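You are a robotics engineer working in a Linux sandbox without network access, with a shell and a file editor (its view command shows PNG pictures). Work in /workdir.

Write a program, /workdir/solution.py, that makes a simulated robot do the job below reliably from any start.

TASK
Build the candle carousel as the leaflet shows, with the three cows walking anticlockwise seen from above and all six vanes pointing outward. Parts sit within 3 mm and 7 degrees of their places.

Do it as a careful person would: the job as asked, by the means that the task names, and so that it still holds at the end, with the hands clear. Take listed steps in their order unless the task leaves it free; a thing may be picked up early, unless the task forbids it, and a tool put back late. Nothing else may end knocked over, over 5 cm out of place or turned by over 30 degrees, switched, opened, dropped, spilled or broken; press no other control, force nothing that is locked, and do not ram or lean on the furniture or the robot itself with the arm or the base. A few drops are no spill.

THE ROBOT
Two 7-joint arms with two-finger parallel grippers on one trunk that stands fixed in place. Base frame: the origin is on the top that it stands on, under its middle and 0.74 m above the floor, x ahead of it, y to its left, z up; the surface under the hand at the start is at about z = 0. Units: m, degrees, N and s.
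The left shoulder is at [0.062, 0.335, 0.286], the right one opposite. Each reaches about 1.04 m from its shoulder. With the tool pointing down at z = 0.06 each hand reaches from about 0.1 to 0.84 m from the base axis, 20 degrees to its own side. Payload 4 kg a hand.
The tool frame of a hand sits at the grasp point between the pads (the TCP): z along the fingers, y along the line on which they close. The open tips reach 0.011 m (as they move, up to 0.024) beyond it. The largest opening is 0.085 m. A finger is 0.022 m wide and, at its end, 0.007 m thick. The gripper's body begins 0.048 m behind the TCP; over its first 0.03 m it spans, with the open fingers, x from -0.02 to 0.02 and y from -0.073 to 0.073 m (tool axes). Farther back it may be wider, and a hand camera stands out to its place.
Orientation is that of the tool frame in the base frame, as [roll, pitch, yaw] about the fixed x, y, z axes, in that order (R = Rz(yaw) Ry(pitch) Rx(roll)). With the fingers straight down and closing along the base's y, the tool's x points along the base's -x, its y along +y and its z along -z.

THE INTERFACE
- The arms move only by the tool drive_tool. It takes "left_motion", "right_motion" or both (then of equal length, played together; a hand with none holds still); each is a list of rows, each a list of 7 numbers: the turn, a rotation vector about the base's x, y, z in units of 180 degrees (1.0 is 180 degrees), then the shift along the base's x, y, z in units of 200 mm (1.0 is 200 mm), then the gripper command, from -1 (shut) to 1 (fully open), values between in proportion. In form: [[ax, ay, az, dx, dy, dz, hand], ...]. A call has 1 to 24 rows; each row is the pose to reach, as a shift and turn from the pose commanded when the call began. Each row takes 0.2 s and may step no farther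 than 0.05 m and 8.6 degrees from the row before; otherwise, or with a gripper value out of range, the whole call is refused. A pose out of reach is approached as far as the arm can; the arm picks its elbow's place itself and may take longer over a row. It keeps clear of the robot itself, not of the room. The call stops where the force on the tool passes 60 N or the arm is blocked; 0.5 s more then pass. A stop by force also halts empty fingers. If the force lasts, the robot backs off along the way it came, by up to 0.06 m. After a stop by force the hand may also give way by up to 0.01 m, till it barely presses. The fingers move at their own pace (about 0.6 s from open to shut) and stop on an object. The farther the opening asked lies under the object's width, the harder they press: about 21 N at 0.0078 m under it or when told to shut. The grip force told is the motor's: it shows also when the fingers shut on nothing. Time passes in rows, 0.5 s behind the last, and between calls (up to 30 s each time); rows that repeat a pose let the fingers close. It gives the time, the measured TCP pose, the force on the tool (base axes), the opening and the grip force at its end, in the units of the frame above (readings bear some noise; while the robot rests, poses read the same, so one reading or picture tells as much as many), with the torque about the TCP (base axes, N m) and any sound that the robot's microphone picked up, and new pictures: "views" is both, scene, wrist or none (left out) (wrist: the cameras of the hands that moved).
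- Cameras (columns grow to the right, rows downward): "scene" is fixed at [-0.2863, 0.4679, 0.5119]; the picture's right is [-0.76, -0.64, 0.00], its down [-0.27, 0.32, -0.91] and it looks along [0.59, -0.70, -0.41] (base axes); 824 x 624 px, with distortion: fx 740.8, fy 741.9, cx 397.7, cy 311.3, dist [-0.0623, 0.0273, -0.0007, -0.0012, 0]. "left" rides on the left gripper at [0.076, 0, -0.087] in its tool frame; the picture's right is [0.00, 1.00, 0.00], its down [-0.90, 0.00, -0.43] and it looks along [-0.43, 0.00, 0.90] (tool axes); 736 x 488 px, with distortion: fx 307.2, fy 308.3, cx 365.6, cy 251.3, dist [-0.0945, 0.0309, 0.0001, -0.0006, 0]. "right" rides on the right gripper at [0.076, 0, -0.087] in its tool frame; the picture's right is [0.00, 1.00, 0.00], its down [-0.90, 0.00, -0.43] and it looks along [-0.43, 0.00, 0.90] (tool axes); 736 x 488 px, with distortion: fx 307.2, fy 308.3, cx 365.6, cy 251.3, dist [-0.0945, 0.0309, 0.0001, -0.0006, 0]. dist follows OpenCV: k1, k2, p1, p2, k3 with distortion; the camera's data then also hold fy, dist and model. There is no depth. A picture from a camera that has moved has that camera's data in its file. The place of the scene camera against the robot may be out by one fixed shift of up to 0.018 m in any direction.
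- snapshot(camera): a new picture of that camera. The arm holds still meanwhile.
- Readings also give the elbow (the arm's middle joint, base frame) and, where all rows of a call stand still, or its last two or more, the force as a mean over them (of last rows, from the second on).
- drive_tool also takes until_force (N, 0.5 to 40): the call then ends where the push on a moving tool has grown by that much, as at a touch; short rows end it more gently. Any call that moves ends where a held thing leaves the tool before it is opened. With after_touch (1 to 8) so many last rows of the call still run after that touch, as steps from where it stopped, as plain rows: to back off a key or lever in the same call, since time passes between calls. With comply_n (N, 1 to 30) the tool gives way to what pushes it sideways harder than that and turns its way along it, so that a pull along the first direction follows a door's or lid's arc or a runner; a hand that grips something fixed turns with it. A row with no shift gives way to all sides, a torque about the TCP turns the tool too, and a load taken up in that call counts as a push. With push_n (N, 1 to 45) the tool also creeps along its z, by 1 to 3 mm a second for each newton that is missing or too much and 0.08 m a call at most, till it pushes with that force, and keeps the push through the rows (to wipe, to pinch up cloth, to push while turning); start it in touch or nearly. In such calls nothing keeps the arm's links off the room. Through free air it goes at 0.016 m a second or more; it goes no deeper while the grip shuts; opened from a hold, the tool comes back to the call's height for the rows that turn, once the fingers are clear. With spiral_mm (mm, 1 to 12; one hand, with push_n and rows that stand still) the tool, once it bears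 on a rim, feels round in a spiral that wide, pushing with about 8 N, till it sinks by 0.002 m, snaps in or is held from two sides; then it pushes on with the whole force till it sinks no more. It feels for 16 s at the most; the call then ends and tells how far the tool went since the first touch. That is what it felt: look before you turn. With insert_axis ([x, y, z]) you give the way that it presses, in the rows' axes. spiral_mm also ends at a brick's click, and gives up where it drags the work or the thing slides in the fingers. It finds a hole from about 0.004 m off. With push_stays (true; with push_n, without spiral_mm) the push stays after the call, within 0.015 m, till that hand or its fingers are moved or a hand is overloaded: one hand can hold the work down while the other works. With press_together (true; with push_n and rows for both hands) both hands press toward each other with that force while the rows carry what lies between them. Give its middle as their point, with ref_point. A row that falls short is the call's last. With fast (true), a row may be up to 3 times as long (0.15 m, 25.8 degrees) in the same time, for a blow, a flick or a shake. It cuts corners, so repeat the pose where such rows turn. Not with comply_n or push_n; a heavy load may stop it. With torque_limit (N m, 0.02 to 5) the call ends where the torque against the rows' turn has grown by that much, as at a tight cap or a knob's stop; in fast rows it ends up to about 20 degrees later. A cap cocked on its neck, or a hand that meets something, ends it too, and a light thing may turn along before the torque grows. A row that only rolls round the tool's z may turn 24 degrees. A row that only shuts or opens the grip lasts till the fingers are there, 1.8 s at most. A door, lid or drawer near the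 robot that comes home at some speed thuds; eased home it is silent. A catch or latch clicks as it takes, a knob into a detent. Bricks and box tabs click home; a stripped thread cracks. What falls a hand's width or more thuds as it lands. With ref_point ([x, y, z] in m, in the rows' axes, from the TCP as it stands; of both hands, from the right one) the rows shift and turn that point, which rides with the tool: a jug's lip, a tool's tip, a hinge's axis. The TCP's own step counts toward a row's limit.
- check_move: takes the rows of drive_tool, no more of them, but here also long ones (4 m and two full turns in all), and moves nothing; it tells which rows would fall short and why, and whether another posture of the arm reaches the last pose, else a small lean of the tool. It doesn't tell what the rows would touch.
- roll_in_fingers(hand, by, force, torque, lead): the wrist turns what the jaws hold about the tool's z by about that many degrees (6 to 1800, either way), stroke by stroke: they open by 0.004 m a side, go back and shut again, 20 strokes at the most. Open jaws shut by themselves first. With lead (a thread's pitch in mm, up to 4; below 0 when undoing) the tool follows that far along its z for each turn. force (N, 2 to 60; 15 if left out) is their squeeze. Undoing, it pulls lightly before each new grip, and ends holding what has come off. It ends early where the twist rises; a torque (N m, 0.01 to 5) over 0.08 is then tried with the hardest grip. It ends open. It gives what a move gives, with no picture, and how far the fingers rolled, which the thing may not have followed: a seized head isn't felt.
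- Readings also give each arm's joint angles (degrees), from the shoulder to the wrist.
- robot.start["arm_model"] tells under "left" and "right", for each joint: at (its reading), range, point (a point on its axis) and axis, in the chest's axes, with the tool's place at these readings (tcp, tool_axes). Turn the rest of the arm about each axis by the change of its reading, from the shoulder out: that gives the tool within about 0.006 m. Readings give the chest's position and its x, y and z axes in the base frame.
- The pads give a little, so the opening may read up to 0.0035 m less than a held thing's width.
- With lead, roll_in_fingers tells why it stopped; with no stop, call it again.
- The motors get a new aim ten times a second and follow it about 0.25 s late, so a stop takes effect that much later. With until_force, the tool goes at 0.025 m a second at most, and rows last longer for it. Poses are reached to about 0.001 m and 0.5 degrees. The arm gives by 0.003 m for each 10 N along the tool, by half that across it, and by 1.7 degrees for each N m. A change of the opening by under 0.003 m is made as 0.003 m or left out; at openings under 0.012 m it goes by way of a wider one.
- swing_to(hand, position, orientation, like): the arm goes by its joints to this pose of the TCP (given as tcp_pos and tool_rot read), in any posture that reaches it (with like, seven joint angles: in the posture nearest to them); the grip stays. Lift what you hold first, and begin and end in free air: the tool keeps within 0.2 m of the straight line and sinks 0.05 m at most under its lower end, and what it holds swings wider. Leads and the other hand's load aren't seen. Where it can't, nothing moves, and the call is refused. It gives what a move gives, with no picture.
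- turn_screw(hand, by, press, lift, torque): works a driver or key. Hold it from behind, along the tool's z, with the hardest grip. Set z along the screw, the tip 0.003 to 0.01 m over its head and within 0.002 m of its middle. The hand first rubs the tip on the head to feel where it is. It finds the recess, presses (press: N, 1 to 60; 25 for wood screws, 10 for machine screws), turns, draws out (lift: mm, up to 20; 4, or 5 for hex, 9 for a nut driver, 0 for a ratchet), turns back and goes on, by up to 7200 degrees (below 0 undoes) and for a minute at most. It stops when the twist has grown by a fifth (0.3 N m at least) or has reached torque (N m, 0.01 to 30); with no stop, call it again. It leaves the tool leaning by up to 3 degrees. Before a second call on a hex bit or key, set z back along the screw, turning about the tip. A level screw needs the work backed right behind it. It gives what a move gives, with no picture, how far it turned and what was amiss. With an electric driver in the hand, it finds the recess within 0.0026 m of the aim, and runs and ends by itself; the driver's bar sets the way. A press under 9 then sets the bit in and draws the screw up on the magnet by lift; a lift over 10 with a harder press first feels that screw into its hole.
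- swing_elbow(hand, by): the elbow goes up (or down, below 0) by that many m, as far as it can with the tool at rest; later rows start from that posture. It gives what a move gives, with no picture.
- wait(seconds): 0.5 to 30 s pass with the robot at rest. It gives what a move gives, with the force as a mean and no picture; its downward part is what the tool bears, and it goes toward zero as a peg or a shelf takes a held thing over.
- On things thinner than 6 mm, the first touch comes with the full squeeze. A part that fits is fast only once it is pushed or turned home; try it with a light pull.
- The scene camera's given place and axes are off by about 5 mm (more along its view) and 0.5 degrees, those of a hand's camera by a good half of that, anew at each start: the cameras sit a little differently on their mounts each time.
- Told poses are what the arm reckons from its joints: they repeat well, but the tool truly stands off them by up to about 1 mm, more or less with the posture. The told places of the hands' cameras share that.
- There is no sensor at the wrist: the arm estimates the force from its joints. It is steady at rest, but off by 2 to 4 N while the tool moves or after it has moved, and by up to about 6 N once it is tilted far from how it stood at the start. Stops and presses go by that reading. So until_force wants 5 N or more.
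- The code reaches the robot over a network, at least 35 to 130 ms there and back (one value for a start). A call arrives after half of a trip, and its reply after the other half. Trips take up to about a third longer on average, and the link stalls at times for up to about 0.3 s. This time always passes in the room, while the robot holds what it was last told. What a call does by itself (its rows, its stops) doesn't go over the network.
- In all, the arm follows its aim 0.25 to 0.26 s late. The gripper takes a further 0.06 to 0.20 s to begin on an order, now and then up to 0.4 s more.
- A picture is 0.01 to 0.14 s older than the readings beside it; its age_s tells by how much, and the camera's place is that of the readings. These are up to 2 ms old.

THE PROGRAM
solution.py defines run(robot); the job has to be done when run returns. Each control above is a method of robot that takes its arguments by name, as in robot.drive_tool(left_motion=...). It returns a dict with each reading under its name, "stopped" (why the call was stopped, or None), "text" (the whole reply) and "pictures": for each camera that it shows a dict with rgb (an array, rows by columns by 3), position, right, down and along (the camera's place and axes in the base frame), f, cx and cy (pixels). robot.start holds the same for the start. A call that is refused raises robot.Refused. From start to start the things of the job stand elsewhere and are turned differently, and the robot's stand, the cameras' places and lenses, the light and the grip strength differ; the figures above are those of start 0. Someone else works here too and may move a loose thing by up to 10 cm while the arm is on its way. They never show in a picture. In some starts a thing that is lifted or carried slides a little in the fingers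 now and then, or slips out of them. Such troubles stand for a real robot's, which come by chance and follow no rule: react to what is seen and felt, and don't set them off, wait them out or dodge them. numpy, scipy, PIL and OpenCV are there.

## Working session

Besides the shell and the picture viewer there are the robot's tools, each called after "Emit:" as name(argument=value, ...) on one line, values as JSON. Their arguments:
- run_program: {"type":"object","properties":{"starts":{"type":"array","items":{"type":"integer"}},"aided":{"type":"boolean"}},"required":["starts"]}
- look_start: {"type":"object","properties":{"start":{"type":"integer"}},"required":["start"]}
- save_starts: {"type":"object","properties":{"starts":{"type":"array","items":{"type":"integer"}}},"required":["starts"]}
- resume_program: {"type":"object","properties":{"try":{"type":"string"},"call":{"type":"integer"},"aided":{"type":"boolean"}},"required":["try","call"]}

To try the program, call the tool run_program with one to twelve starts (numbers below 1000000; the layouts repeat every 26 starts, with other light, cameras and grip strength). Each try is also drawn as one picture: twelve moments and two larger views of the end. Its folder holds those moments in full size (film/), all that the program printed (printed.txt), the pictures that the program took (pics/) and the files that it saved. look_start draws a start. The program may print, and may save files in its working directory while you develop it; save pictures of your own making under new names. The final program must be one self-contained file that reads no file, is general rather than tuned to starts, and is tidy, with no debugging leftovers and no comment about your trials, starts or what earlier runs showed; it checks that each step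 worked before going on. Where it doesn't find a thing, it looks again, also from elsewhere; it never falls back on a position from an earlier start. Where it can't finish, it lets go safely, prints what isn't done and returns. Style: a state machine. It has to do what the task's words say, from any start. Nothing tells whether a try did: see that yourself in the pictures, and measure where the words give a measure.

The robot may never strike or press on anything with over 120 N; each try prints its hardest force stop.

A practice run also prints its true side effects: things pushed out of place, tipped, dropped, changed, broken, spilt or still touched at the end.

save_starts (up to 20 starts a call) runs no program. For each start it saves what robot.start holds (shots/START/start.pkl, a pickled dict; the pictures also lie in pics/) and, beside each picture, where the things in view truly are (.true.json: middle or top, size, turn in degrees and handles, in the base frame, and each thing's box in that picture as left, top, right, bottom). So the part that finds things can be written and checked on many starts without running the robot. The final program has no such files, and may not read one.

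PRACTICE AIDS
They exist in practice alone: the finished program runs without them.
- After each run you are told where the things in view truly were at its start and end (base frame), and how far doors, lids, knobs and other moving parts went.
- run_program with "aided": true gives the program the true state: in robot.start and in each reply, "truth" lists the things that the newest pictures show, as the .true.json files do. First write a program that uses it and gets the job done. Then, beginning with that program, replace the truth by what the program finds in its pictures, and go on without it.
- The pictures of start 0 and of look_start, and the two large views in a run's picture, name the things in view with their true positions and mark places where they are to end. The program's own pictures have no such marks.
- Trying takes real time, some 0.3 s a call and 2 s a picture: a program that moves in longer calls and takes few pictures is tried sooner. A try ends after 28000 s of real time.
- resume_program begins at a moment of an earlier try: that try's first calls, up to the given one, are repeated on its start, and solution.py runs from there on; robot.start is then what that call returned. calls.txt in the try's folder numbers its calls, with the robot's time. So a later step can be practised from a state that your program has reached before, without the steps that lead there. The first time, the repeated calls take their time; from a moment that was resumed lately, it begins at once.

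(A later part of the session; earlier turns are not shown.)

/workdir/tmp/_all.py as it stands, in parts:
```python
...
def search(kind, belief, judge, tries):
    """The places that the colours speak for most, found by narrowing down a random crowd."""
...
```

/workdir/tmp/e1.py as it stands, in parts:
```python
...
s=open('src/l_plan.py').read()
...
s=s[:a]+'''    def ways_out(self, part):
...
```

```bash
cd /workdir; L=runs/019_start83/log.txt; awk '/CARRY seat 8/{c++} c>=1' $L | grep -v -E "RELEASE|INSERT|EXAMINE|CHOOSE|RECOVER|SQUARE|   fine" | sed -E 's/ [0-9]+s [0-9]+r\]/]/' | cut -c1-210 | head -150
```

```text
[580] CARRY seat 8 cost 0.84 w24 o38 z[ 0.01 -0.01 -1.  ] x[-1.   -0.   -0.01] tip[-0.26 -0.22  5.21]
[588]   measure 2 crossbar (0.0 0.0 0.0 / 0.0 0.0 0.0) s0.88/c0.68 parent (0.0 0.0 0.0 / 0.0 0.0 0.0) s0.84 | off (-1.6 3.0 51.4 / 0.1 0.0 0.0) s0.86/c0.47+0.73+0.43 s0.77/c0.47+0.82+0.54
[588] TROUBLE the crossbar cannot be made out
[590]   measure 1 crossbar (1.8 0.1 0.3 / -0.2 -0.3 -0.1) s0.83/c0.48
[590] CARRY seat 8 cost 0.67 w24 o38 z[-0.   -0.01 -1.  ] x[-1. -0.  0.] tip[-1.91 -0.21  4.8 ]
[598]   measure 2 crossbar (0.0 0.2 -0.6 / 1.2 -0.5 0.0) s0.69/c0.36 parent (0.9 -0.3 -0.2 / -0.1 -0.1 0.0) s0.86 | off (-0.5 3.3 51.4 / 1.1 -0.7 -0.1) s0.69/c0.36+0.86+0.56 s0.70/c0.35+0.86+0.56
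[598] TROUBLE the crossbar has shifted in the fingers
[600]   measure 1 crossbar (-0.2 -0.1 0.7 / -0.8 0.6 -0.1) s0.85/c0.57
[600] PASS_ON cost 7.40 w24 o38 z[-1.  0. -0.] x[-0.  0.  1.] tip[19.5  0.   6. ]
[608]   measure 2 crossbar (0.0 -0.4 -0.7 / -0.8 0.4 -0.2) s0.83/c0.54
[611]   measure 2 crossbar (-1.0 -0.1 0.3 / 0.6 0.1 0.1) s0.83/c0.40
[616]   measure 1 crossbar (-0.5 0.2 -0.6 / 0.3 0.3 -0.3) s0.81/c0.03
[616] PASS_ON cost 4.21 w24 o38 z[ 0.  0. -1.] x[1. 0. 0.] tip[-20.    0.    2.5]
[621]   measure 2 crossbar (0.3 -0.4 0.3 / -0.6 -0.0 -0.1) s0.84/c0.28
[624]   measure 2 crossbar (0.1 -0.1 -0.4 / 0.7 -0.1 -0.1) s0.84/c0.27
[629]   measure 1 crossbar (0.0 -0.2 0.0 / -0.9 0.0 0.2) s0.83/c0.31
[629] CARRY seat 8 cost 0.94 w24 o38 z[-0.    0.01 -1.  ] x[ 1. -0. -0.] tip[-19.89   0.49   2.37]
[642]   measure 2 crossbar (-1.8 -0.0 1.7 / 0.1 0.1 -0.2) s0.86/c0.43 parent (-0.1 -0.1 -0.2 / 0.2 -0.1 -0.0) s0.89 | off (2.1 10.4 53.4 / -0.3 -0.1 -0.2)
[645]   measure 2 crossbar (-0.2 0.3 0.5 / 0.2 -0.1 -0.0) s0.84/c0.38 parent (0.1 0.2 0.2 / -0.0 0.1 0.0) s0.88 | off (-0.3 9.5 41.1 / -0.5 -0.1 -0.3)
[667]   ENTER crossbar 0 [0. 0. 0.] IN (0.1 -0.1 27.7 / 0.1 -0.2 0.2)
[669]   measure 2 crossbar (-0.0 0.0 -0.0 / 0.1 -0.1 -0.0) s0.86/c0.42 parent (-0.1 -0.1 0.0 / -0.0 -0.0 -0.1) s0.86 | off (0.3 -0.2 27.6 / 0.1 -0.1 0.2)
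[700]   ENTER crossbar 1 [0. 0. 0.] IN (0.1 -0.3 -0.3 / -0.1 -0.1 -0.1)
[704]   measure 2 crossbar (0.3 -0.2 0.0 / -0.1 -0.2 0.1) s0.84/c0.39 parent (-0.0 -0.1 0.1 / -0.0 -0.0 0.1) s0.87 | off (-0.1 -0.1 -0.3 / 0.0 0.1 -0.0)
[704] PICK left hub at [ 94.72 -24.91  11.63] up[-0.  0.  1.] cost 0.82 w54 o68 z[-0.22 -0.13 -0.97] x[-0.84 -0.48  0.26] tip[ 0.45  0.26 14.43]
[717]   sight hub (2.2 0.4 0.6 / -0.1 -0.7 -0.0) s0.85/c0.53 s0.82/c0.67
[722]   measure 1 hub (0.3 0.1 -0.0 / 0.2 0.0 0.4) s0.70/c0.10
[722] CARRY seat 9 cost 0.35 w54 o68 z[-0.22 -0.13 -0.97] x[-0.84 -0.48  0.26] tip[ 0.22  0.48 14.15]
[730]   measure 2 hub (-0.5 -0.8 0.1 / -0.6 -0.1 -0.2) s0.83/c0.84 parent (0.3 -0.9 1.7 / -0.0 0.2 -0.0) s0.87 | off (-1.6 1.0 30.5 / 0.4 0.5 -0.0)
[733]   measure 2 hub (-0.0 -0.4 0.7 / -0.0 0.0 -0.1) s0.93/c0.82 parent (-0.2 0.2 -0.9 / 0.1 0.1 -0.0) s0.89 | off (-0.2 -0.4 21.5 / 0.3 -0.1 -0.0)
[759]   ENTER hub 0 [0. 0. 0.] IN (-0.6 0.1 0.1 / -0.2 -0.1 0.0)
[763]   measure 2 hub (0.3 0.3 -0.7 / 0.2 0.3 -0.1) s0.94/c0.83 parent (-0.2 -0.3 -0.8 / -0.1 -0.0 -0.0) s0.91 | off (-0.3 -0.1 0.2 / 0.0 -0.4 -0.0)
[763] PICK left vane at [443.48 -47.13  29.38] up[0.   0.01 1.  ] cost 1.11 w10 o24 z[ 0.  0. -1.] x[-1.  0.  0.] tip[6.25 0.   5.75]
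[770]   sight vane (1.8 0.2 -0.6 / 0.8 -0.8 -0.2) s0.86/c0.98 s0.67/c0.96 s0.68/c0.96
[775]   measure 1 vane (-0.0 -0.6 0.2 / -0.1 -0.7 0.4) s0.76/c0.69
[775] CARRY seat 10 cost 0.42 w10 o24 z[-0.01  0.   -1.  ] x[-1.    0.    0.01] tip[6.5  0.49 5.5 ]
[782]   measure 2 vane (0.7 -0.1 -0.5 / 1.1 0.3 -0.6) s0.58/c0.69 parent (0.2 0.1 0.5 / 0.1 0.0 0.0) s0.96 | off (0.9 0.3 27.3 / 1.0 0.4 -0.8) s0.58/c0.69+0.96 s0.57/c0.75+0.95
[785]   measure 2 vane (1.2 0.1 -1.2 / 1.5 -1.7 1.7) s0.50/c0.67 parent (0.1 -0.3 -0.3 / -0.2 -0.0 -0.1) s0.94 | off (1.4 0.7 15.5 / 1.7 -1.6 1.5) s0.50/c0.67+0.94 s0.51/c0.61+0.95
[814]   ENTER vane 0 [0. 0. 0.] IN (0.2 0.1 -0.4 / -0.3 -0.5 -0.1)
[816]   spun hub 7.7 -> 0.0
[820]   measure 2 vane (0.6 0.1 0.3 / 0.3 5.8 1.3) s0.83/c0.60 parent (-0.3 -0.6 0.1 / -0.1 2.4 1.2) s0.91 | off (0.2 0.2 0.6 / 0.0 3.1 -0.1)
[820] PICK left vane at [443.66  15.88  29.33] up[ 0. -0.  1.] cost 1.15 w10 o24 z[ 0.  0. -1.] x[-1.  0.  0.] tip[6.25 0.   5.75]
[825]   sight vane (1.6 0.2 -0.8 / 1.5 -0.7 -0.4) s0.83/c0.98 s0.66/c0.96 s0.65/c0.97
[830]   measure 1 vane (-0.4 -0.3 0.7 / 0.9 -0.7 1.0) s0.70/c0.65
[830] CARRY seat 12 cost 0.52 w10 o24 z[-0.01 -0.01 -1.  ] x[-1.    0.02  0.01] tip[6.81 0.12 4.91]
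[837]   measure 2 vane (-0.0 0.1 0.1 / 1.8 0.9 -0.8) s0.62/c0.35 parent (-1.0 0.3 -0.5 / 0.0 -0.2 -0.1) s0.92 | off (-0.5 -0.4 28.5 / 2.0 1.0 -0.9)
[840]   measure 2 vane (-0.4 -0.4 3.2 / 0.8 1.7 2.3) s0.65/c0.48 parent (-0.2 -0.0 0.1 / 0.1 0.2 0.2) s0.71 | off (-0.6 -1.0 19.1 / 0.8 2.1 2.2)
[851]   ENTER vane 0 [0. 0. 0.] rim (0.5 -0.1 12.1 / 0.0 -0.5 -0.3)
[853]   measure 2 vane (-0.9 0.7 -1.3 / -1.3 -1.3 -1.1) s0.66/c0.30 parent (0.0 -0.0 -0.3 / -1.0 -1.0 -0.5) s0.89 | off (-1.2 0.6 11.6 / -0.8 -3.1 -0.9)
[876]   ENTER vane 0 [0. 0. 0.] IN (-0.4 -0.6 -2.6 / 0.2 -0.2 -0.1)
[876]   spun hub 0.7 -> 0.7
[880]   measure 2 vane (0.5 0.0 -1.1 / 0.5 0.7 -0.7) s0.63/c0.60 parent (0.4 -0.4 -0.2 / -1.1 -0.2 -1.1) s0.91 | off (0.3 0.1 -3.2 / 0.3 -0.5 0.3)
[880] TROUBLE the vane does not sit in its place
[880] SURVEY 
[935] PICK left vane at [282.7  -26.77 181.  ] up[-0.03  0.05  1.  ] cost 1.58 w10 o24 z[ 0.  0. -1.] x[-1.  0.  0.] tip[6.25 0.   5.75]
[939]   sight vane (0.0 -1.0 2.1 / 0.3 2.8 0.1) s0.85/c0.74 s0.67/c0.94 s0.67/c0.84
[944]   measure 1 vane (-0.7 -0.4 0.7 / -0.9 -0.0 0.4) s0.72/c0.22
[944] CARRY seat 12 cost 0.41 w10 o24 z[ 0.    0.01 -1.  ] x[-1.  0. -0.] tip[ 6.96 -0.09  5.35]
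[950]   measure 2 vane (0.0 0.1 -0.3 / 0.4 -0.0 -0.3) s0.85/c0.19 parent (0.3 1.4 -0.5 / 1.0 0.1 0.3) s0.93 | off (0.3 1.0 30.0 / 0.8 4.1 -0.4)
[953]   measure 2 vane (0.1 0.6 0.6 / 0.5 0.1 0.3) s0.72/c0.12 parent (-0.5 0.3 -0.0 / 0.3 -0.0 -0.2) s0.71 | off (-0.6 0.4 17.5 / 0.7 0.1 0.4)
[969]   ENTER vane 0 [0. 0. 0.] IN (-0.8 -0.6 0.4 / -0.0 0.3 0.0)
[969]   spun hub -0.5 -> -0.5
[973]   measure 2 vane (1.7 -0.0 0.0 / 0.4 5.1 -1.6) s0.81/c0.57 parent (0.3 -0.1 0.1 / -1.5 -0.6 -1.3) s0.80 | off (0.5 0.1 0.8 / 0.1 3.9 -0.3)
[973] PICK left vane at [ 420.16 -152.85   30.98] up[-0.  0.  1.] cost 1.31 w10 o24 z[ 0.  0. -1.] x[1. 0. 0.] tip[9.25 0.   3.25]
[979]   sight vane (0.9 -1.0 -1.6 / -1.7 -0.3 -0.0) s0.87/c0.97 s0.71/c0.94 s0.70/c0.93
[984]   measure 1 vane (-0.0 -0.8 0.3 / 1.2 -0.1 -0.1) s0.78/c0.80
[984] CARRY seat 14 cost 0.81 w10 o24 z[-0.01 -0.02 -1.  ] x[ 1.    0.   -0.01] tip[9.33 1.27 3.17]
[990]   measure 2 vane (0.7 2.0 0.2 / -0.7 0.0 0.4) s0.78/c0.31 parent (0.8 0.2 -0.0 / -0.1 -0.4 0.1) s0.85 | off (2.3 1.6 28.9 / -1.1 -0.1 0.3)
[993]   measure 2 vane (0.0 -0.3 0.2 / 0.0 0.1 -0.2) s0.78/c0.37 parent (-0.4 -0.1 0.1 / -0.2 0.3 0.2) s0.85 | off (0.4 -0.4 16.8 / -0.0 0.4 -0.1)
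[1003]   ENTER vane 0 [0. 0. 0.] rim (0.1 0.0 12.5 / 0.2 0.0 0.0)
[1005]   measure 2 vane (-0.2 0.1 -0.3 / -0.1 0.0 -0.1) s0.79/c0.39 parent (0.0 0.2 -0.1 / 0.7 0.1 -0.9) s0.86 | off (-0.2 0.3 12.5 / 0.6 -0.5 0.9)
[1031]   ENTER vane 0 [0. 0. 0.] IN (0.2 0.3 -0.6 / -0.0 0.2 -0.2)
[1032]   spun hub -2.3 -> 0.0
[1036]   measure 2 vane (1.3 0.1 0.3 / 0.3 5.4 -0.1) s0.83/c0.50 parent (0.2 0.2 -0.2 / 2.2 -1.1 0.0) s0.89 | off (0.3 0.1 0.6 / 0.3 3.0 0.1)
[1036] PICK left vane at [ 120.14 -157.88   12.11] up[ 0.11 -0.96  0.26] cost 7.63 w2 o16 z[0.26 0.85 0.45] x[-0.97  0.23  0.12] tip[53.45 -5.12  7.48]
[1044]   sight vane (2.3 0.7 -0.7 / 0.3 -0.1 1.1) s0.87/c0.89 s0.49/c0.34 s0.64/c0.62
[1049]   measure 1 vane (-0.5 -0.1 0.7 / -0.8 0.5 -0.5) s0.85/c0.96
[1049] PASS_ON cost 5.25 w10 o16 z[ 0.  0. -1.] x[1. 0. 0.] tip[9.25 0.   3.25]
[1059]   measure 2 vane (-0.5 0.1 1.6 / 0.2 0.2 0.8) s0.82/c0.61
[1062]   measure 2 vane (-1.2 -0.1 -0.5 / 0.5 -0.4 0.3) s0.77/c0.64
[1067]   measure 1 vane (-0.2 -0.8 -0.2 / -0.5 0.9 0.2) s0.71/c0.85
[1067] CARRY seat 15 cost 1.01 w10 o16 z[ 0.02  0.01 -1.  ] x[ 1.   -0.    0.02] tip[9.5  0.53 3.23]
[1077]   measure 2 vane (0.3 -0.0 -0.1 / 0.1 -0.8 -0.1) s0.78/c0.39 parent (-1.4 -1.7 -0.6 / 0.1 -0.0 0.2) s0.87 | off (-0.3 2.4 39.1 / -0.2 -0.9 -0.3)
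[1080]   measure 2 vane (0.0 0.0 -0.3 / 0.5 -0.2 -0.1) s0.81/c0.43 parent (-0.2 -0.2 -0.3 / -0.2 -0.1 0.0) s0.88 | off (0.3 -0.2 16.4 / 0.3 0.0 -0.4)
[1109]   ENTER vane 0 [0. 0. 0.] IN (-0.5 0.0 -0.5 / -0.2 0.0 0.1)
[1109]   spun hub 0.2 -> 0.2
[1113]   measure 2 vane (1.4 -0.6 0.5 / 0.3 5.6 -0.6) s0.88/c0.74 parent (-0.1 0.4 0.3 / 2.1 1.1 -0.7) s0.87 | off (0.3 -0.4 0.5 / -0.0 3.3 0.1)
[1113] PICK left vane at [462.81 198.89  10.06] up[ 0.09 -0.96  0.25] cost 7.68 w77 o85 z[ 0.    0.97 -0.26] x[ 0.   -0.26 -0.97] tip[33.45  2.9   7.57]
[1120]   sight vane (0.3 0.1 -0.0 / 0.5 0.2 -0.0) s0.82/c0.83 s0.65/c0.27 s0.52/c0.26
[1125]   measure 1 vane (0.5 -1.6 -0.5 / 0.7 -0.7 1.5) s0.85/c0.73
[1125] PASS_ON cost 6.48 w10 o16 z[ 0.  0. -1.] x[-1.  0.  0.] tip[9.25 0.   3.25]
[1131]   measure 2 vane (0.1 0.2 -0.0 / -0.1 0.5 -0.6) s0.82/c0.67
[1134]   measure 2 vane (0.1 2.3 0.5 / 0.1 0.5 -1.1) s0.83/c0.47
[1139]   measure 1 vane (0.2 0.2 -0.6 / -0.5 -0.1 -0.2) s0.75/c-0.44
[1139] CARRY seat 13 cost 1.32 w10 o16 z[-0.    0.01 -1.  ] x[-1. -0.  0.] tip[ 8.76 -0.41  3.86]
[1148]   measure 2 vane (0.0 -0.1 -0.2 / 0.2 -0.4 0.3) s0.85/c0.67 parent (0.0 -0.4 0.4 / 0.0 0.2 -0.1) s0.92 | off (0.8 -1.7 37.8 / 0.2 -0.1 0.5)
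[1151]   measure 2 vane (0.1 0.3 0.1 / -0.1 0.1 -0.1) s0.87/c0.65 parent (-0.1 -0.1 -0.2 / 0.0 0.0 0.0) s0.90 | off (0.1 -0.2 16.2 / 0.1 0.1 -0.3)
[1168]   ENTER vane 0 [0. 0. 0.] IN (-0.3 -0.0 -0.3 / -0.0 0.2 0.2)
[1168]   spun hub -0.5 -> -0.5
[1172]   measure 2 vane (1.8 0.1 0.0 / 0.0 6.1 0.1) s0.90/c0.75 parent (0.2 -0.1 -0.1 / -0.0 -2.4 0.2) s0.90 | off (0.5 0.0 0.7 / -0.1 3.9 0.2)
[1172] PICK right vane at [225.46  74.72   7.91] up[-0.   -0.88  0.47] cost 7.77 w77 o85 z[ 0.    0.97 -0.26] x[ 0.   -0.26 -0.97] tip[33.45  2.9   7.57]
[1177]   sight vane (1.5 -0.9 1.8 / -0.6 -0.8 0.1) s0.73/c0.58 s0.62/c0.30 s0.63/c0.06
[1182]   measure 1 vane (0.5 -1.0 -1.2 / 0.2 -1.3 1.8) s0.75/c0.36
[1182] PASS_ON cost 13.01 w2 o16 z[ 0.71 -0.62 -0.33] x[-0.71 -0.62 -0.33] tip[50.76  3.75 12.19]
[1189]   measure 2 vane (-0.3 -1.0 0.9 / -0.3 0.8 -1.7) s0.84/c0.27
[1192]   measure 2 vane (-0.4 1.0 -1.5 / -0.1 -0.1 0.0) s0.84/c0.33
[1197]   measure 1 vane (-0.9 0.2 1.4 / 0.4 0.0 -0.2) s0.85/c0.65
[1197] PASS_ON cost 10.01 w2 o16 z[-0.5   0.76  0.41] x[-0.87 -0.44 -0.23] tip[58.   -4.59  7.76]
[1207]   measure 2 vane (0.0 0.2 -1.6 / -0.5 0.6 -0.4) s0.84/c0.70
[1210]   measure 2 vane (0.2 -1.1 2.1 / 0.0 0.1 -0.0) s0.88/c0.79
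[1215]   measure 1 vane (0.4 -0.9 -0.9 / -0.8 -0.5 0.9) s0.85/c0.96
[1215] PASS_ON cost 4.87 w10 o16 z[ 0.  0. -1.] x[1. 0. 0.] tip[9.25 0.   3.25]
[1221]   measure 2 vane (-0.5 -0.2 -0.1 / -1.4 0.0 -0.5) s0.80/c0.78
[1224]   measure 2 vane (-2.7 -0.9 -0.4 / 2.1 -0.4 0.1) s0.77/c0.80
[1229]   measure 1 vane (-0.2 -1.5 0.1 / -0.1 0.5 -0.0) s0.82/c0.76
[1229] CARRY seat 11 cost 1.34 w10 o16 z[ 0.01  0.   -1.  ] x[ 1.   -0.    0.01] tip[9.36 1.47 3.2 ]
[1241]   measure 2 vane (-0.4 -0.5 -2.3 / -2.5 -2.6 0.2) s0.61/c-0.01 parent (1.2 1.4 0.0 / -0.1 0.1 -1.1) s0.69 | off (-0.9 -0.1 36.3 / -2.5 -2.6 1.1) s0.71/c0.12+0.44 s0.61/c-0.01+0.69
[1244]   measure 2 vane (-0.3 0.5 3.7 / 2.5 2.7 -0.4) s0.84/c0.48 parent (-0.3 0.0 -0.5 / 1.0 -0.1 1.0) s0.63 | off (0.8 0.3 20.1 / 1.8 3.5 -1.2)
[1263]   ENTER vane 0 [0. 0. 0.] rim (0.1 0.9 13.1 / -1.5 0.1 -0.3)
[1265]   measure 2 vane (0.0 -0.3 0.0 / -0.1 -0.1 0.0) s0.82/c0.29 parent (0.0 -0.2 -0.4 / -0.6 -0.1 0.2) s0.54 | off (0.0 0.5 13.8 / -1.2 -0.5 -0.5) s0.82/c0.29+0.54 s0.81/c0.27+0.54
[1282]   ENTER vane 0 [0. 0. 0.] rim (1.7 0.6 18.8 / -2.4 -0.2 -0.1)
[1284]   measure 2 vane (0.0 0.0 0.0 / 0.0 0.0 0.0) s0.83/c0.00 parent (0.0 0.0 0.0 / 0.0 0.0 0.0) s0.52 | off (1.7 0.6 18.8 / -2.4 -0.2 -0.1) s0.82/c0.48+0.44 s0.83/c0.45+0.44
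[1284] TROUBLE the vane cannot be made out
[1287]   measure 1 vane (0.1 0.1 -0.0 / 0.5 0.1 0.0) s0.85/c0.41
[1287] CARRY seat 11 cost 1.40 w10 o16 z[ 0.01 -0.01 -1.  ] x[ 1.   -0.    0.01] tip[9.8  1.12 1.77]
[1296]   measure 2 vane (0.0 0.0 0.0 / 0.0 0.0 0.0) s0.85/c0.41 parent (0.0 0.0 0.0 / 0.0 0.0 0.0) s0.52 | off (0.9 4.0 49.2 / -0.2 -0.1 -0.2) s0.85/c0.55+0.43 s0.85/c0.58+0.43
[1296] TROUBLE the vane cannot be made out
[1298]   measure 1 vane (-0.1 -0.2 -0.6 / 0.3 -0.1 -0.1) s0.87/c0.40
[1298] CARRY seat 11 cost 1.20 w10 o16 z[ 0.01 -0.02 -1.  ] x[1.   0.   0.01] tip[9.8  1.41 2.05]
[1306]   measure 2 vane (0.0 0.0 0.0 / 0.0 0.0 0.0) s0.87/c0.40 parent (0.0 0.0 0.0 / 0.0 0.0 0.0) s0.52 | off (0.8 3.8 48.6 / 0.0 -0.2 -0.2) s0.87/c0.10+0.43 s0.87/c0.13+0.45
[1306] TROUBLE the vane cannot be made out
[1308]   measure 1 vane (-0.1 -0.0 -0.1 / -0.1 0.0 0.0) s0.85/c0.41
[1308] LAY_DOWN 
[1314]   measure 1 vane (0.8 0.4 0.3 / -0.1 -0.3 0.1) s0.77/c0.79
[1324] SURVEY 
[1376] PICK right vane at [304.47  99.24   7.35] up[-0.23 -0.32  0.92] cost 8.92 w10 o24 z[ 0.26  0.   -0.97] x[0.97 0.   0.26] tip[7.03 0.   3.35]
[1382]   sight vane (-1.2 -1.8 -0.4 / -0.8 0.4 -0.1) s0.81/c0.98 s0.74/c0.94 s0.72/c0.97
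[1387]   measure 1 vane (0.3 -0.8 -0.3 / 1.0 -0.7 -0.2) s0.70/c0.81
[1387] PASS_ON cost 8.37 w2 o16 z[-1.  0.  0.] x[-0.   -0.88 -0.47] tip[55.   0.  10.2]
[1394]   measure 2 vane (0.2 0.4 0.3 / -0.3 0.3 0.1) s0.84/c0.63
[1397]   measure 2 vane (-0.3 0.1 -0.3 / 0.4 -0.2 -0.2) s0.78/c0.65
[1402]   measure 1 vane (0.3 0.9 2.3 / -0.5 0.8 -0.5) s0.73/c0.78
[1402] PASS_ON cost 4.77 w10 o16 z[ 0.  0. -1.] x[1. 0. 0.] tip[9.25 0.   3.25]
[1406]   measure 2 vane (1.0 -0.4 -0.3 / 0.2 -0.3 0.1) s0.79/c0.79
[1409]   measure 2 vane (-0.1 -1.4 -0.8 / 0.4 -0.4 0.2) s0.78/c0.88
[1414]   measure 1 vane (-1.2 -0.1 -0.4 / -1.2 0.6 -0.1) s0.84/c0.80
[1414] CARRY seat 11 cost 0.94 w10 o16 z[ 0.01  0.02 -1.  ] x[ 1.   -0.    0.01] tip[10.45 -0.22  3.97]
[1416]   REFUSED swing_to {'hand': 'right', 'position': [0.5473319375221846, 0.05447430270837869, 0.2584496417145449], 'like': [32.30951163188562, 22.767969243134466, -10.990967231837852, 106.98875413046962, 61
[1425]   measure 2 vane (0.0 0.0 0.0 / 0.0 0.0 0.0) s0.84/c0.80 parent (0.0 0.0 0.0 / 0.0 0.0 0.0) s0.52 | off (0.9 4.1 48.6 / -0.2 0.2 0.0) s0.61/c0.21+0.39 s0.66/c0.29+0.34
[1425] TROUBLE the vane cannot be made out
[1427]   measure 1 vane (0.5 -0.6 0.5 / 1.5 -0.5 -0.2) s0.83/c0.42
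```

```bash
cd /workdir && cat tmp/t_v.py; cat dev/draw.py; sed -n '/^def fit/,$p' src/e_vision.py
```

```text
exec(open('/workdir/dev/replay.py').read())
ims=[]
for s,n,c,half in eval(sys.argv[1]):
    b,(v,)=at_snap(s if isinstance(s,str) else f'017_start{s}',n,1);c=np.array(c)*MM if c else b.holder.part.middle
    im=overlay(v,[(t.shape,t.place) for t in b.scene.things if norm(t.middle-c)<.2 and t.kind is not LEAFLET],c,half,520);cv2.putText(im,f'{s} {n}',(5,18),0,.6,(0,255,255),2);ims.append(im)
grid(ims,min(3,len(ims)))
exec(open('/workdir/dev/crop.py').read())
_L={}
def mkview(d,side=None,width=.085,lens=None):
    if lens is None:
        k=(round(d['f'],3),round(d['cx'],3),side); lens=_L.setdefault(k,None) or Lens(d); _L[k]=lens
    tool=pic_pose(d)@inverse(CAMERA)
    return View(lens,d,finger_solids(width).grown(.003).at(tool))
def overlay(v,things,c,half,N=480,gamma=.75,edges=True,img=None):
    """crop round c with the visible edge points of things [(shape,pose)]"""
    (u,),(z,)=v.project(np.array([c])); r=half*v.lens.focal/max(z,.03); k=N/2/r
    M=np.array([[k,0,N/2-k*u[0]],[0,k,N/2-k*u[1]]]); im=cv2.warpAffine((v.rgb if img is None else img)[:,:,::-1],M,(N,N),flags=cv2.INTER_CUBIC)
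    im=(255*(im/255.)**gamma).astype(np.uint8)
    for i,(s,T) in enumerate(things if edges else []):
        e=Edges(v,s,T,things[:i]+things[i+1:],2,1.5); t,w=e.match(np.zeros(len(e.points)),.6)
        for p,ww in zip(e.pixels,w):
            q=np.rint(8*(M[:,:2]@p+M[:,2])).astype(int); cv2.circle(im,tuple(q.tolist()),8,(0,255,0) if ww>.5 else (255,80,255),-1,cv2.LINE_AA,3)
    return im
def calls(run):
    f=open(f'/workdir/runs/{run}/calls.pkl','rb');o=[]
    while True:
        try:o.append(pickle.load(f))
        except EOFError:return o
def snap(run,n):
    """view, things, data of a saved snapshot"""
    d=pickle.load(open(f'/workdir/runs/{run}/snap{n:04d}.pkl','rb'));st=d['state'];i=int(d['side']=='right')
    class R: start=dict(load_start(0),**d['reading'])
    b=Builder(R);K={k.name:k for k in list(globals().values()) if isinstance(k,Kind)}
    b.scene.things=[Thing(K[n],T) for n,T in st['things']];h=b.hands[i];h.lens.offset,h.lens.table_tone=st['lens'][i],st['tones'][i]
    b.link.call=lambda *a,**k:{'pictures':{d['side']:d['picture']}}
    return h.look(),b.scene.things,d
def snaps(run): return [int(f[-8:-4]) for f in sorted(glob.glob(f'/workdir/runs/{run}/snap*.pkl'))]
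def show(run,ns,half=.06,N=480,cols=4,centre=None,edges=True,later=True):
    ims=[];al=snaps(run)
    for n in ns:
        v,th,d=snap(run,n);held=[h['part'] for h in d['state']['hands'] if h['part'] is not None]
        tool=v.told@inverse(CAMERA);c=centre if centre is not None else th[held[0]].middle if held else min((t.middle for t in th if t.kind in PARTS),key=lambda m:norm(m-apply(tool,.06*Z)))
        img=v.rgb.copy();m=v.range<v.project(c)[1]+.005;img[m]=(img[m]*.75+[0,0,50]).astype('u1')
        im=overlay(v,[(t.shape,t.place) for t in th if norm(t.middle-c)<.13 and t.kind is not LEAFLET],c,half,N,edges=edges,img=img);cv2.putText(im,f"{n} {d['side']}",(5,18),0,.6,(0,255,255),2);ims.append(im)
    grid(ims,min(cols,len(ims)))
def fit(things, beliefs, views, others=(), stages=FINE, loose_views=(), loose_lenses=False):
    """Move the things till their edges lie on those in the pictures. A thing's support is the share of
    its edges that found one; the least of them is returned."""
    for view in loose_views:
        view.offset = np.eye(4)
    lenses = list(dict.fromkeys(view.lens for view in views)) if loose_lenses else []
    cameras = list(loose_views) + lenses
    slots = {owner: slice(6 * i, 6 * i + 6) for i, owner in enumerate(list(things) + cameras)}
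    for reach, blur in stages:
        base, lean = np.zeros((6 * len(slots),) * 2), np.zeros(6 * len(slots))
        priors = [(thing, belief, thing.place) for thing, belief in zip(things, beliefs)]
        priors += [(camera, MOUNT_ERROR if camera in lenses else POSTURE_ERROR, camera.offset) for camera in cameras]
        for owner, belief, place in priors:
            base[slots[owner], slots[owner]] = belief.whiten.T @ belief.whiten
            lean[slots[owner]] = -belief.whiten.T @ belief.miss(place)
        found = []
        for thing, view in itertools.product(things, views):
            if view.faces(thing):
                edges = Edges(view, thing.shape, thing.place, [(t.shape, t.place) for t in (*things, *others) if t is not thing], reach)
                owners = [thing] + [camera for camera in (view, view.lens) if camera in slots]
                found.append((thing, edges, np.r_[tuple(slots[owner] for owner in owners)],
                              np.hstack([edges.by_thing] + [edges.by_camera] * (len(owners) - 1))))
        step = np.zeros(len(lean))
        for _ in range(4):
            normal, side = base.copy(), lean.copy()
            for _, edges, index, jacobian in found:
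                wanted, weight = edges.match(jacobian @ step[index], blur)
                weighted = jacobian.T * (weight / (0.25 + blur ** 2))
                normal[np.ix_(index, index)] += weighted @ jacobian
                side[index] += weighted @ wanted
            step = np.linalg.solve(normal, side)
        for thing in things:
            thing.place = thing.place @ twist(step[slots[thing]])
        for camera in cameras:
            camera.offset = camera.offset @ twist(step[slots[camera]])
    for thing in things:
        weights = np.concatenate([edges.match(jacobian @ step[index], 0.5)[1] for t, edges, index, jacobian in found if t is thing] + [[]])
        thing.support = weights.sum() / 0.8 / (len(weights) + 8)
    return min(thing.support for thing in things)
```

```bash
cd /workdir && export OPENBLAS_NUM_THREADS=1 && python3 tmp/t_v.py "[('019_start83',n,(281,-81,172),.055) for n in (1240,1241,1264,1283,1295,1296)]"
```

```text
(no output)
```

View /workdir/tmp/m.png

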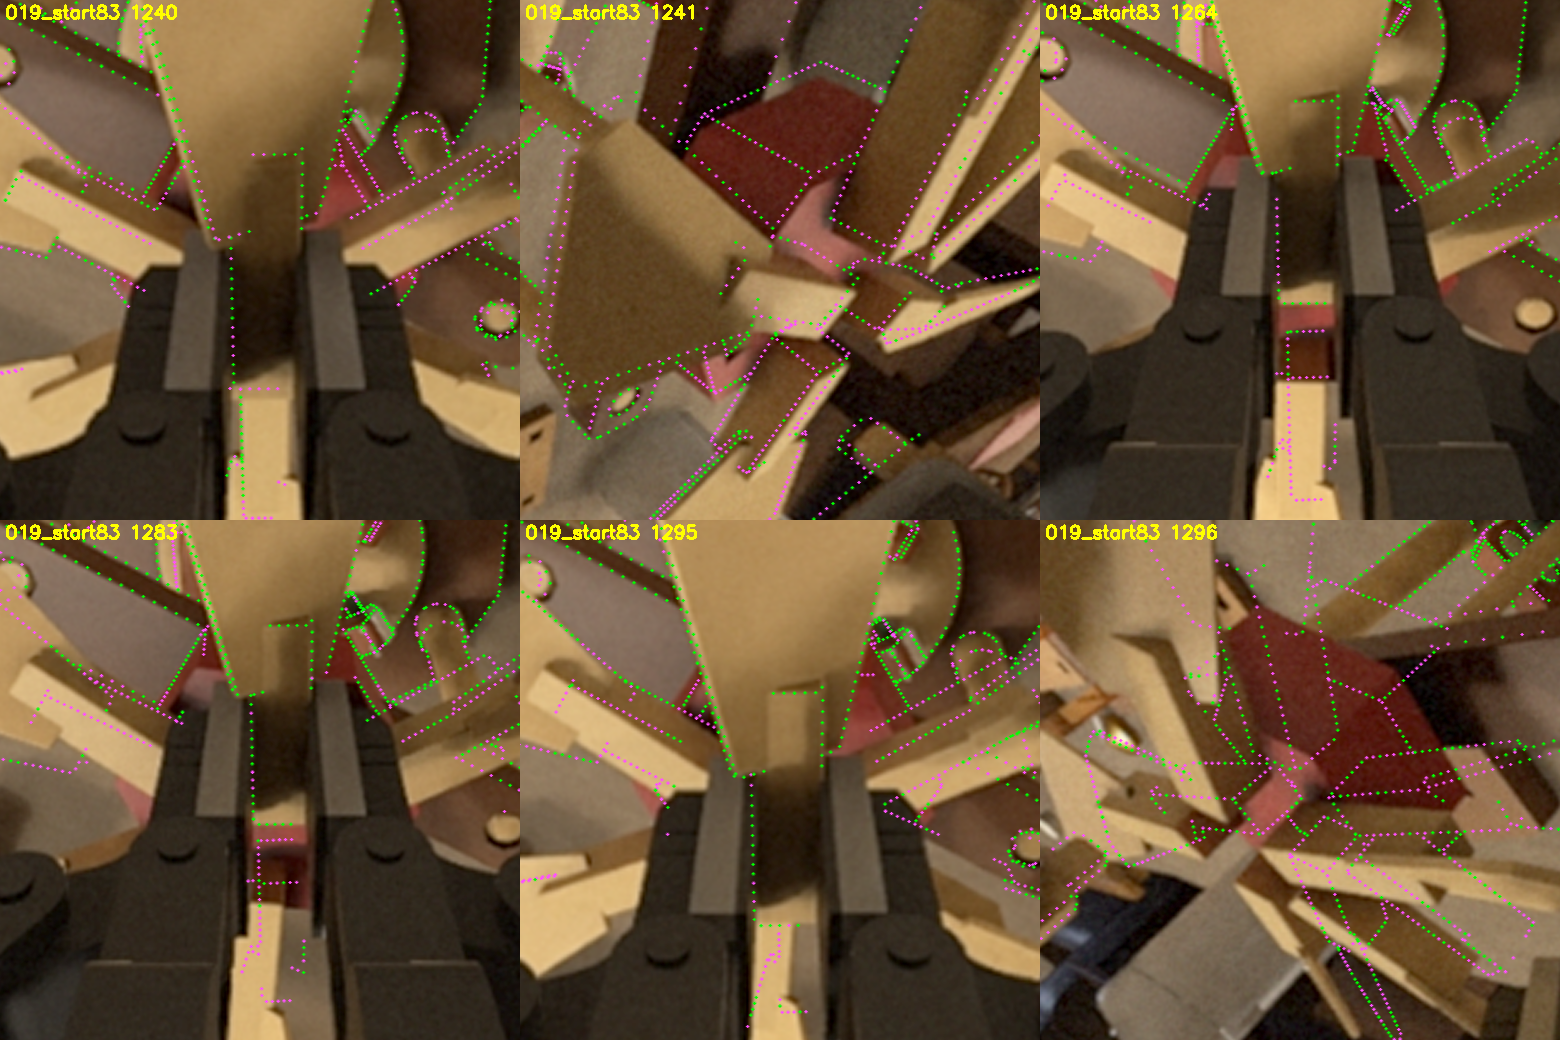

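```bash
cd /workdir && sed -n '/^class Shape/,$p' src/c_shapes.py; sed -n '/^class Kind/,/^def /p;/^class Thing/,$p' src/d_parts.py | head -60; sed -n '/^class View/,/^class Belief/p' src/e_vision.py
```

```text
class Shape:
    """A thing made of convex coloured pieces, with the outlines of holes and spots on its faces."""

    def __init__(self, pieces, marks=()):
        self.colours, self.pieces = (list(column) for column in zip(*pieces))
        self.points = np.vstack(self.pieces + list(marks))
        self.middle = (self.points.min(0) + self.points.max(0)) / 2
        self.radius = norm(self.points - self.middle).max()
        edges, sides, planes, triangles, first = [], [], [], [], 0
        for colour, points in pieces:
            hull = ConvexHull(points)
            normals = hull.equations[:, :3]
            for face, corners in enumerate(hull.simplices):
                triangles.append((points[corners], normals[face], colour))
                for k, other in enumerate(hull.neighbors[face]):
                    if other > face and normals[face] @ normals[other] < 1 - 1e-7:
                        edges.append(first + np.delete(corners, k))
                        sides.append(normals[[face, other]])
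            planes.append(hull.equations[np.unique(hull.equations.round(6) + 0.0, axis=0, return_index=True)[1]])
            first += len(points)
        self.sharp = [a @ b < 0.75 for a, b in sides] + [True] * sum(map(len, marks))
        for points in marks:
            normal = unit(np.cross(points[1] - points[0], points[2] - points[1]))
            edges += [(first + k, first + (k + 1) % len(points)) for k in range(len(points))]
            sides += [(normal, normal)] * len(points)
            first += len(points)
        self.hulls = Hulls(np.vstack(planes), [len(p) for p in planes])
        edges, sides, step = np.array(edges), np.array(sides), 0.2 * MM
        middles = self.points[edges].mean(1)
        seam = np.zeros(len(edges), bool)
        for a, b in (sides.transpose(1, 0, 2), sides.transpose(1, 0, 2)[::-1]):
            onward = middles + 2 * step * unit(b - a * (a * b).sum(1, keepdims=True))
            seam |= self.hulls.hold(onward - step * a) & ~self.hulls.hold(onward + step * a) & ((a * b).sum(1) < 0.5)
        self.edges, self.sides, self.sharp = edges[~seam], sides[~seam], np.array(self.sharp)[~seam]
        self.triangles = [np.array(column) for column in zip(*triangles)]

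    def outline(self, eye, spacing):
        """Points on the edges that face the eye, as (edge, share of the way along it)."""
        ends = self.points[self.edges]
        sight = unit(eye - ends.mean(1))
        facing = np.einsum("nkj,nj->nk", self.sides, sight)
        shown = np.flatnonzero((facing.max(1) > 0) & ((facing.min(1) <= 0) | self.sharp & (facing.min(1) > 0.12)))
        run = np.cumsum(norm(np.cross(ends[shown, 1] - ends[shown, 0], sight[shown])))
        steps = np.arange(spacing / 2, run[-1], spacing)
        k = np.searchsorted(run, steps)
        return shown[k], 1 - (run[k] - steps) / np.diff(run, prepend=0)[k]

    def patches(self):
        """The outer surface in evenly spread patches: middles, normals, areas, colours and sides they show to."""
        corners, normals, colours = self.triangles
        areas = norm(np.cross(corners[:, 1] - corners[:, 0], corners[:, 2] - corners[:, 0])) / 2
        random, count = np.random.default_rng(0), 8000
        face = np.searchsorted(np.cumsum(areas), (np.arange(count) + 0.5) * areas.sum() / count)
        points = np.einsum("nk,nkj->nj", random.dirichlet((1, 1, 1), count), corners[face])
        outer = ~self.hulls.hold(points + 0.1 * MM * normals[face])
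        points, normals, colours = points[outer], normals[face][outer], colours[face][outer]
        traits = np.column_stack([points / self.radius, 0.25 * normals, colours])
        middles = traits[np.linspace(0, len(traits) - 1, 150).astype(int)]
        for _ in range(8):
            member = np.unique(cKDTree(middles).query(traits)[1], return_inverse=True)[1]
            sizes = np.bincount(member)
            middles = np.stack([np.bincount(member, trait) for trait in traits.T], 1) / sizes[:, None]
        nearest = cKDTree(traits).query(middles)[1]
        points, normals = points[nearest], normals[nearest]
        eyes = unit(np.array(list(itertools.product(range(-3, 4), repeat=3))) + 1e-3)
        shown = [~self.hulls.hide(points + 0.2 * MM * normals, eye, 0) | (normals @ eye < 0) for eye in eyes]
        return points, normals, sizes * areas.sum() / count, colours[nearest], np.array(shown, "f4")
class Kind:
    """What a part looks like and what room it takes, in its own frame, which has z up when it is built in.
    Twins are turns after which it looks much the same."""

    def __init__(self, name, pieces, marks=(), solids=None, symmetry=1, twins=()):
        self.name, self.shape, self.symmetry, self.twins = name, Shape(pieces, marks), symmetry, twins
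        self.solids = solids or join(block(points.min(0), points.max(0)) for _, points in pieces)


class Thing:
class Thing:
    """A thing at a place. Support and cover tell how well its edges and its colours fitted when it was found."""
    """A thing at a place. Support and cover tell how well its edges and its colours fitted when it was found."""


    def __init__(self, kind, place):
    def __init__(self, kind, place):
        self.kind, self.shape, self.place = kind, kind.shape, place
        self.kind, self.shape, self.place = kind, kind.shape, place
        self.support = self.cover = self.score = 0.0
        self.support = self.cover = self.score = 0.0


    @property
    @property
    def middle(self):
    def middle(self):
        return apply(self.place, self.shape.middle)
        return apply(self.place, self.shape.middle)


    def solids(self):
    def solids(self):
        return self.kind.solids.at(self.place)
        return self.kind.solids.at(self.place)




def spot(x, z, length, height):
def spot(x, z, length, height):
    return sideways(circle(1, 12) * [length, height] + [x, z], 6)


def hole(half, sides, x, y, z, phase=0):
    return flat(polygon(half, sides, (x, y), phase), z)


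def column(radius, low, high):
    return disc(radius * MM, low * MM, high * MM, 8)


BASE_TOP, SOCKET_RADIUS = 18, 69
BASE = Kind("base", [(DARK, prism(polygon(83, 12), 0, BASE_TOP))],
            [hole(3.25, 8, 0, 0, BASE_TOP)]
            + [mark for r in (SOCKET_RADIUS, -SOCKET_RADIUS) for mark in (
                hole(5.15, 8, r, 0, BASE_TOP), hole(7.5, 8, 0, r, BASE_TOP), flat(circle(12.5, 24, (0, r)), BASE_TOP + 0.3))],
            disc(83 * MM, 0, BASE_TOP * MM), 2)

PLATTER_TOP, SPINDLE_TOP, SLOT_RADIUS = 9.5, 142, 31
class View:
    """A straightened picture with the place it was taken from and the robot parts that block it."""

    def __init__(self, lens, picture, blocking):
        self.lens = lens
        self.rgb = cv2.remap(np.ascontiguousarray(picture["rgb"]), *lens.maps, cv2.INTER_CUBIC, borderMode=cv2.BORDER_REPLICATE)
        self.told = frame(picture["along"], np.array(picture["right"], float), picture["position"])
        self.offset, self.tone_index = np.eye(4), None
        self.range = lens.covered * np.float32(2 * FAR)
        for solid in zip(blocking.poses, blocking.halves, blocking.radii):
            self.block_out(*solid)

    def block_out(self, place, half, radius):
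        """Note how far each pixel sees before it meets a rounded box."""
        outline = np.zeros(self.range.shape, np.uint8)
        self.paint(outline, apply(place, np.sign(AROUND) * half + 1.06 * radius * AROUND), 1)
        rows, columns = np.nonzero(outline)
        camera = inverse(place) @ self.pose
        rays = camera[:3, :2] @ (np.array([columns, rows]) - CENTRE[:, None]) / self.lens.focal + camera[:3, 2:3]
        met = ((-np.sign(rays) * (half + radius)[:, None] - camera[:3, 3:]) / rays).max(0)
        self.range[rows, columns] = np.minimum(self.range[rows, columns], met)

    @property
    def pose(self):
        return self.told @ self.lens.offset @ self.offset

    def project(self, points):
        """Pixels and depths of points in the base frame."""
        seen = apply(inverse(self.pose), points)
        depth = np.maximum(seen[..., 2:], 1e-3)
        return seen[..., :2] * (self.lens.focal / depth) + CENTRE, seen[..., 2]

    def paint(self, image, points, value):
        """Fill the outline of a convex body."""
        pixels, depth = self.project(points)
        if (depth > 0.01).any():
            outline = cv2.convexHull(np.rint(8 * np.clip(pixels[depth > 0.01], -3000, 3000)).astype(np.int32))
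            cv2.fillConvexPoly(image, outline, value, shift=3)

    def faces(self, thing):
        """Whether some of a thing may be in the picture."""
        pixel, depth = self.project(apply(thing.place, thing.shape.middle))
        return depth > 0.04 and (np.abs(pixel - CENTRE) < CENTRE + thing.shape.radius * self.lens.focal / depth).all()

    def sees(self, pixels, depth=FAR):
        return sample(self.range, pixels, cv2.INTER_NEAREST) > depth


def sample(image, pixels, how=cv2.INTER_LINEAR):
    """The picture's values at pixels of any array shape; zero outside it."""
    count = pixels[..., 0].size
    rows = np.zeros((-(-count // 256) or 1, 256, 2), "f4")
    rows.reshape(-1, 2)[:count] = pixels.reshape(-1, 2)
    return cv2.remap(image, rows, None, how).reshape(-1, *image.shape[2:])[:count].reshape(pixels.shape[:-1] + image.shape[2:])


class Edges:
    """Points on a thing's visible edges in one view, and the steps in brightness found across them."""

    def __init__(self, view, shape, place, others, reach, spacing=3.0):
        eye = view.pose[:3, 3]
        own_eye = apply(inverse(place), eye)
        pixel = norm(own_eye - shape.middle) / view.lens.focal
        edge, share = shape.outline(own_eye, pixel * max(spacing, shape.radius / pixel / 30))
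        a, b = shape.points[shape.edges[edge]].transpose(1, 0, 2)
        points = a + share[:, None] * (b - a)
        pixels, depth = view.project(apply(place, points))
        keep = np.flatnonzero(view.sees(pixels, depth) & (depth > 0.03))
        keep = keep[~shape.hulls.hide(points[keep], own_eye, -0.05 * MM)]
        for other_shape, other_place in others:
            to_other = inverse(other_place) @ place
            middle = apply(inverse(to_other), other_shape.middle) - own_eye
            sight = points[keep] - own_eye
            share_of_way = np.clip(sight @ middle / (sight * sight).sum(1), 0, 1)
            near = np.flatnonzero(norm(sight * share_of_way[:, None] - middle) < other_shape.radius)
            if len(near):
                hidden = other_shape.hulls.hide(apply(to_other, points[keep[near]] + 1.5 * MM * unit(-sight[near])),
                                                apply(to_other, own_eye), 0.3 * MM)
                keep = np.delete(keep, near[hidden])
        self.edge, self.share, self.points, self.pixels = edge[keep], share[keep], points[keep], pixels[keep]
        along = unit(view.project(apply(place, self.points + MM * unit(b - a)[keep]))[0] - self.pixels)
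        self.normals = along[:, ::-1] * [1, -1]
        self.find_steps(view, along, depth[keep], reach)
        to_camera = inverse(view.pose) @ place
        seen = apply(to_camera, self.points)
        pull = np.column_stack([self.normals, -(self.normals * seen[:, :2]).sum(1) / seen[:, 2]]) * view.lens.focal / seen[:, 2:]
        self.by_camera = -np.hstack([np.cross(seen, pull), pull])
        pull = pull @ to_camera[:3, :3]
        self.by_thing = np.hstack([np.cross(self.points, pull), pull])

    def find_steps(self, view, along, depth, reach):
        steps = np.arange(-reach - 2, reach + 2.1, 0.5)
        pixels = (self.pixels[:, None, None] + steps[:, None, None] * self.normals[:, None, None]
                  + np.array([-1.3, 0, 1.3])[:, None] * along[:, None, None])
        profile = sample(view.rgb, pixels).mean(2, dtype="f4") ** GAMMA
        size = norm(profile[:, 4:] + profile[:, 3:-1] - profile[:, 1:-3] - profile[:, :-4]) / 3
        before, peak, after = size[:, :-2], size[:, 1:-1], size[:, 2:]
        brightness = (profile[:, 3:-3].mean(2) + 30) ** (1 / GAMMA)
        contrast = peak / (GAMMA * brightness ** (GAMMA - 1)) / (1.6 + 0.02 * brightness)
        free = view.sees(pixels[:, 3:-3, 1], depth[:, None])
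        self.strengths = ((peak > before) & (peak >= after) & free) * contrast ** 3 / (1 + contrast ** 3)
        self.offsets = steps[3:-3] + 0.25 * (before - after) / np.minimum(before + after - 2 * peak, -1e-6)

    def match(self, moved, blur):
        """Where the points are drawn to, and how firmly, if they have moved by so many pixels."""
        weights = self.strengths * np.exp(-0.5 * np.minimum(((self.offsets - moved[:, None]) / blur) ** 2, 50))
        total = weights.sum(1) + 1e-9
        return (weights * self.offsets).sum(1) / total, total / (total + 0.25)


class Belief:
```

```bash
cd /workdir && cat > tmp/t_stat.py <<'EOF'
import re,glob,sys,collections,numpy as np
np.set_printoptions(precision=2,suppress=True,linewidth=200)
sup=collections.defaultdict(list);rim=collections.defaultdict(list);own=collections.defaultdict(list)
for f in sorted(glob.glob(f'runs/{sys.argv[1]}_start*/log.txt')):
    done=collections.Counter();r=0;s=[];o=[]
    for l in open(f):
        if 'CARRY' in l: r=0;s=[];o=[]
        m=re.search(r'(?:measure|fine) 2 (\w+) \(.*?\) s([\d.]+).*parent \(.*?\) s([\d.]+)',l)
        if m: s.append(float(m[3]));o.append(float(m[2]))
        m=re.search(r'ENTER (\w+) (\d).* (IN|rim) ',l)
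        if m:
            k=(m[1],min(done[m[1]],5) if m[1] in('vane','cow') else int(m[2]))
            if m[3]=='rim': r+=1
            else: sup[k].append(min(s));own[k].append(min(o));rim[k].append(r);done[m[1]]+=1;r=0
for k in sorted(sup): print(k,len(sup[k]),'parent min support',np.percentile(sup[k],[0,10,25,50]),'own',np.percentile(own[k],[0,10,25,50]),'rims',np.bincount(rim[k]))
EOF
python3 tmp/t_stat.py '01[89]'; sed -n '/^HUB/,/^VANE/p;/^VANE/,+8p' src/d_parts.py | cut -c1-200
```

```text
('candle', 0) 48 parent min support [0.67 0.76 0.8  0.83] own [0.55 0.65 0.68 0.73] rims [44  2  1  0  0  0  1]
('cow', 0) 24 parent min support [0.55 0.77 0.81 0.88] own [0.54 0.66 0.7  0.71] rims [22  2]
('cow', 1) 24 parent min support [0.54 0.74 0.85 0.87] own [0.59 0.67 0.69 0.71] rims [20  3  0  1]
('cow', 2) 24 parent min support [0.58 0.83 0.85 0.86] own [0.56 0.66 0.7  0.72] rims [22  1  1]
('crossbar', 0) 24 parent min support [0.73 0.8  0.82 0.85] own [0.58 0.65 0.8  0.83] rims [22  1  0  1]
('crossbar', 1) 24 parent min support [0.73 0.8  0.82 0.85] own [0.58 0.65 0.79 0.82] rims [24]
('hub', 0) 24 parent min support [0.81 0.82 0.85 0.86] own [0.8  0.9  0.92 0.93] rims [23  0  1]
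('pillar', 0) 48 parent min support [0.61 0.76 0.82 0.84] own [0.59 0.67 0.74 0.78] rims [45  3]
('platter', 0) 24 parent min support [0.8  0.83 0.84 0.85] own [0.82 0.86 0.87 0.88] rims [23  0  1]
('vane', 0) 24 parent min support [0.85 0.87 0.9  0.93] own [0.5  0.67 0.75 0.79] rims [20  3  0  0  0  0  0  0  0  1]
('vane', 1) 24 parent min support [0.71 0.87 0.88 0.9 ] own [0.6  0.67 0.74 0.79] rims [22  1  0  0  0  0  0  1]
('vane', 2) 24 parent min support [0.71 0.85 0.87 0.9 ] own [0.66 0.71 0.75 0.82] rims [21  3]
('vane', 3) 24 parent min support [0.68 0.83 0.84 0.88] own [0.61 0.75 0.77 0.8 ] rims [21  1  0  1  0  1]
('vane', 4) 24 parent min support [0.64 0.77 0.82 0.85] own [0.72 0.75 0.78 0.8 ] rims [22  2]
('vane', 5) 24 parent min support [0.7  0.75 0.79 0.84] own [0.71 0.75 0.78 0.8 ] rims [20  3  0  1]
HUB_TOP, VANE_RADIUS = 25, 19
HUB = Kind("hub", [(RED, prism(polygon(27, 6), 0, HUB_TOP))],
           [apply(turn(Z, a), hole(3.2, 4, VANE_RADIUS, 0, HUB_TOP)) for a in range(0, 360, 60)], disc(27 * MM, 0, HUB_TOP * MM, 6), 6,
           [about(HUB_TOP / 2 * MM * Z, turn(X, 180))])

BLADE = shift((0, 0, 10.2 * MM)) @ turn(X, 28)
VANE = Kind("vane", [(LIGHT, cuboid(-4.9, 33.5, -4.8, 4.8, 0, 12.4)), (LIGHT, cuboid(-3, 3, -3, 3, -8.6, 0)),
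VANE = Kind("vane", [(LIGHT, cuboid(-4.9, 33.5, -4.8, 4.8, 0, 12.4)), (LIGHT, cuboid(-3, 3, -3, 3, -8.6, 0)),
                     (LIGHT, apply(BLADE, prism(np.array([(22, 8), (63.9, 18), (71.8, 12), (71.8, -12), (63.9, -18), (22, -8)]), -0.95, 0.95)))],
            solids=join([block((-0.0049, -0.0048, 0), (0.0335, 0.0048, 0.0124)), block((-0.003, -0.003, -0.0086), (0.003, 0.003, 0))]
                        + [block((x0 * MM, -w * MM, -MM), (x1 * MM, w * MM, MM)).at(BLADE)
                           for x0, x1, w in ((22, 71.8, 9.5), (32, 71.8, 12), (43, 69, 15), (54, 66, 17.5))]),
            twins=[about(9 * MM * Z, turn(X, 180)), about(7 * MM * Z, turn(X, 180))])

TRAY_TOP = 23.7
RACK = Kind("vane rack", [(BROWN, prism(oblong(32, 178, 6.5), 0, TRAY_TOP))], symmetry=2)
```

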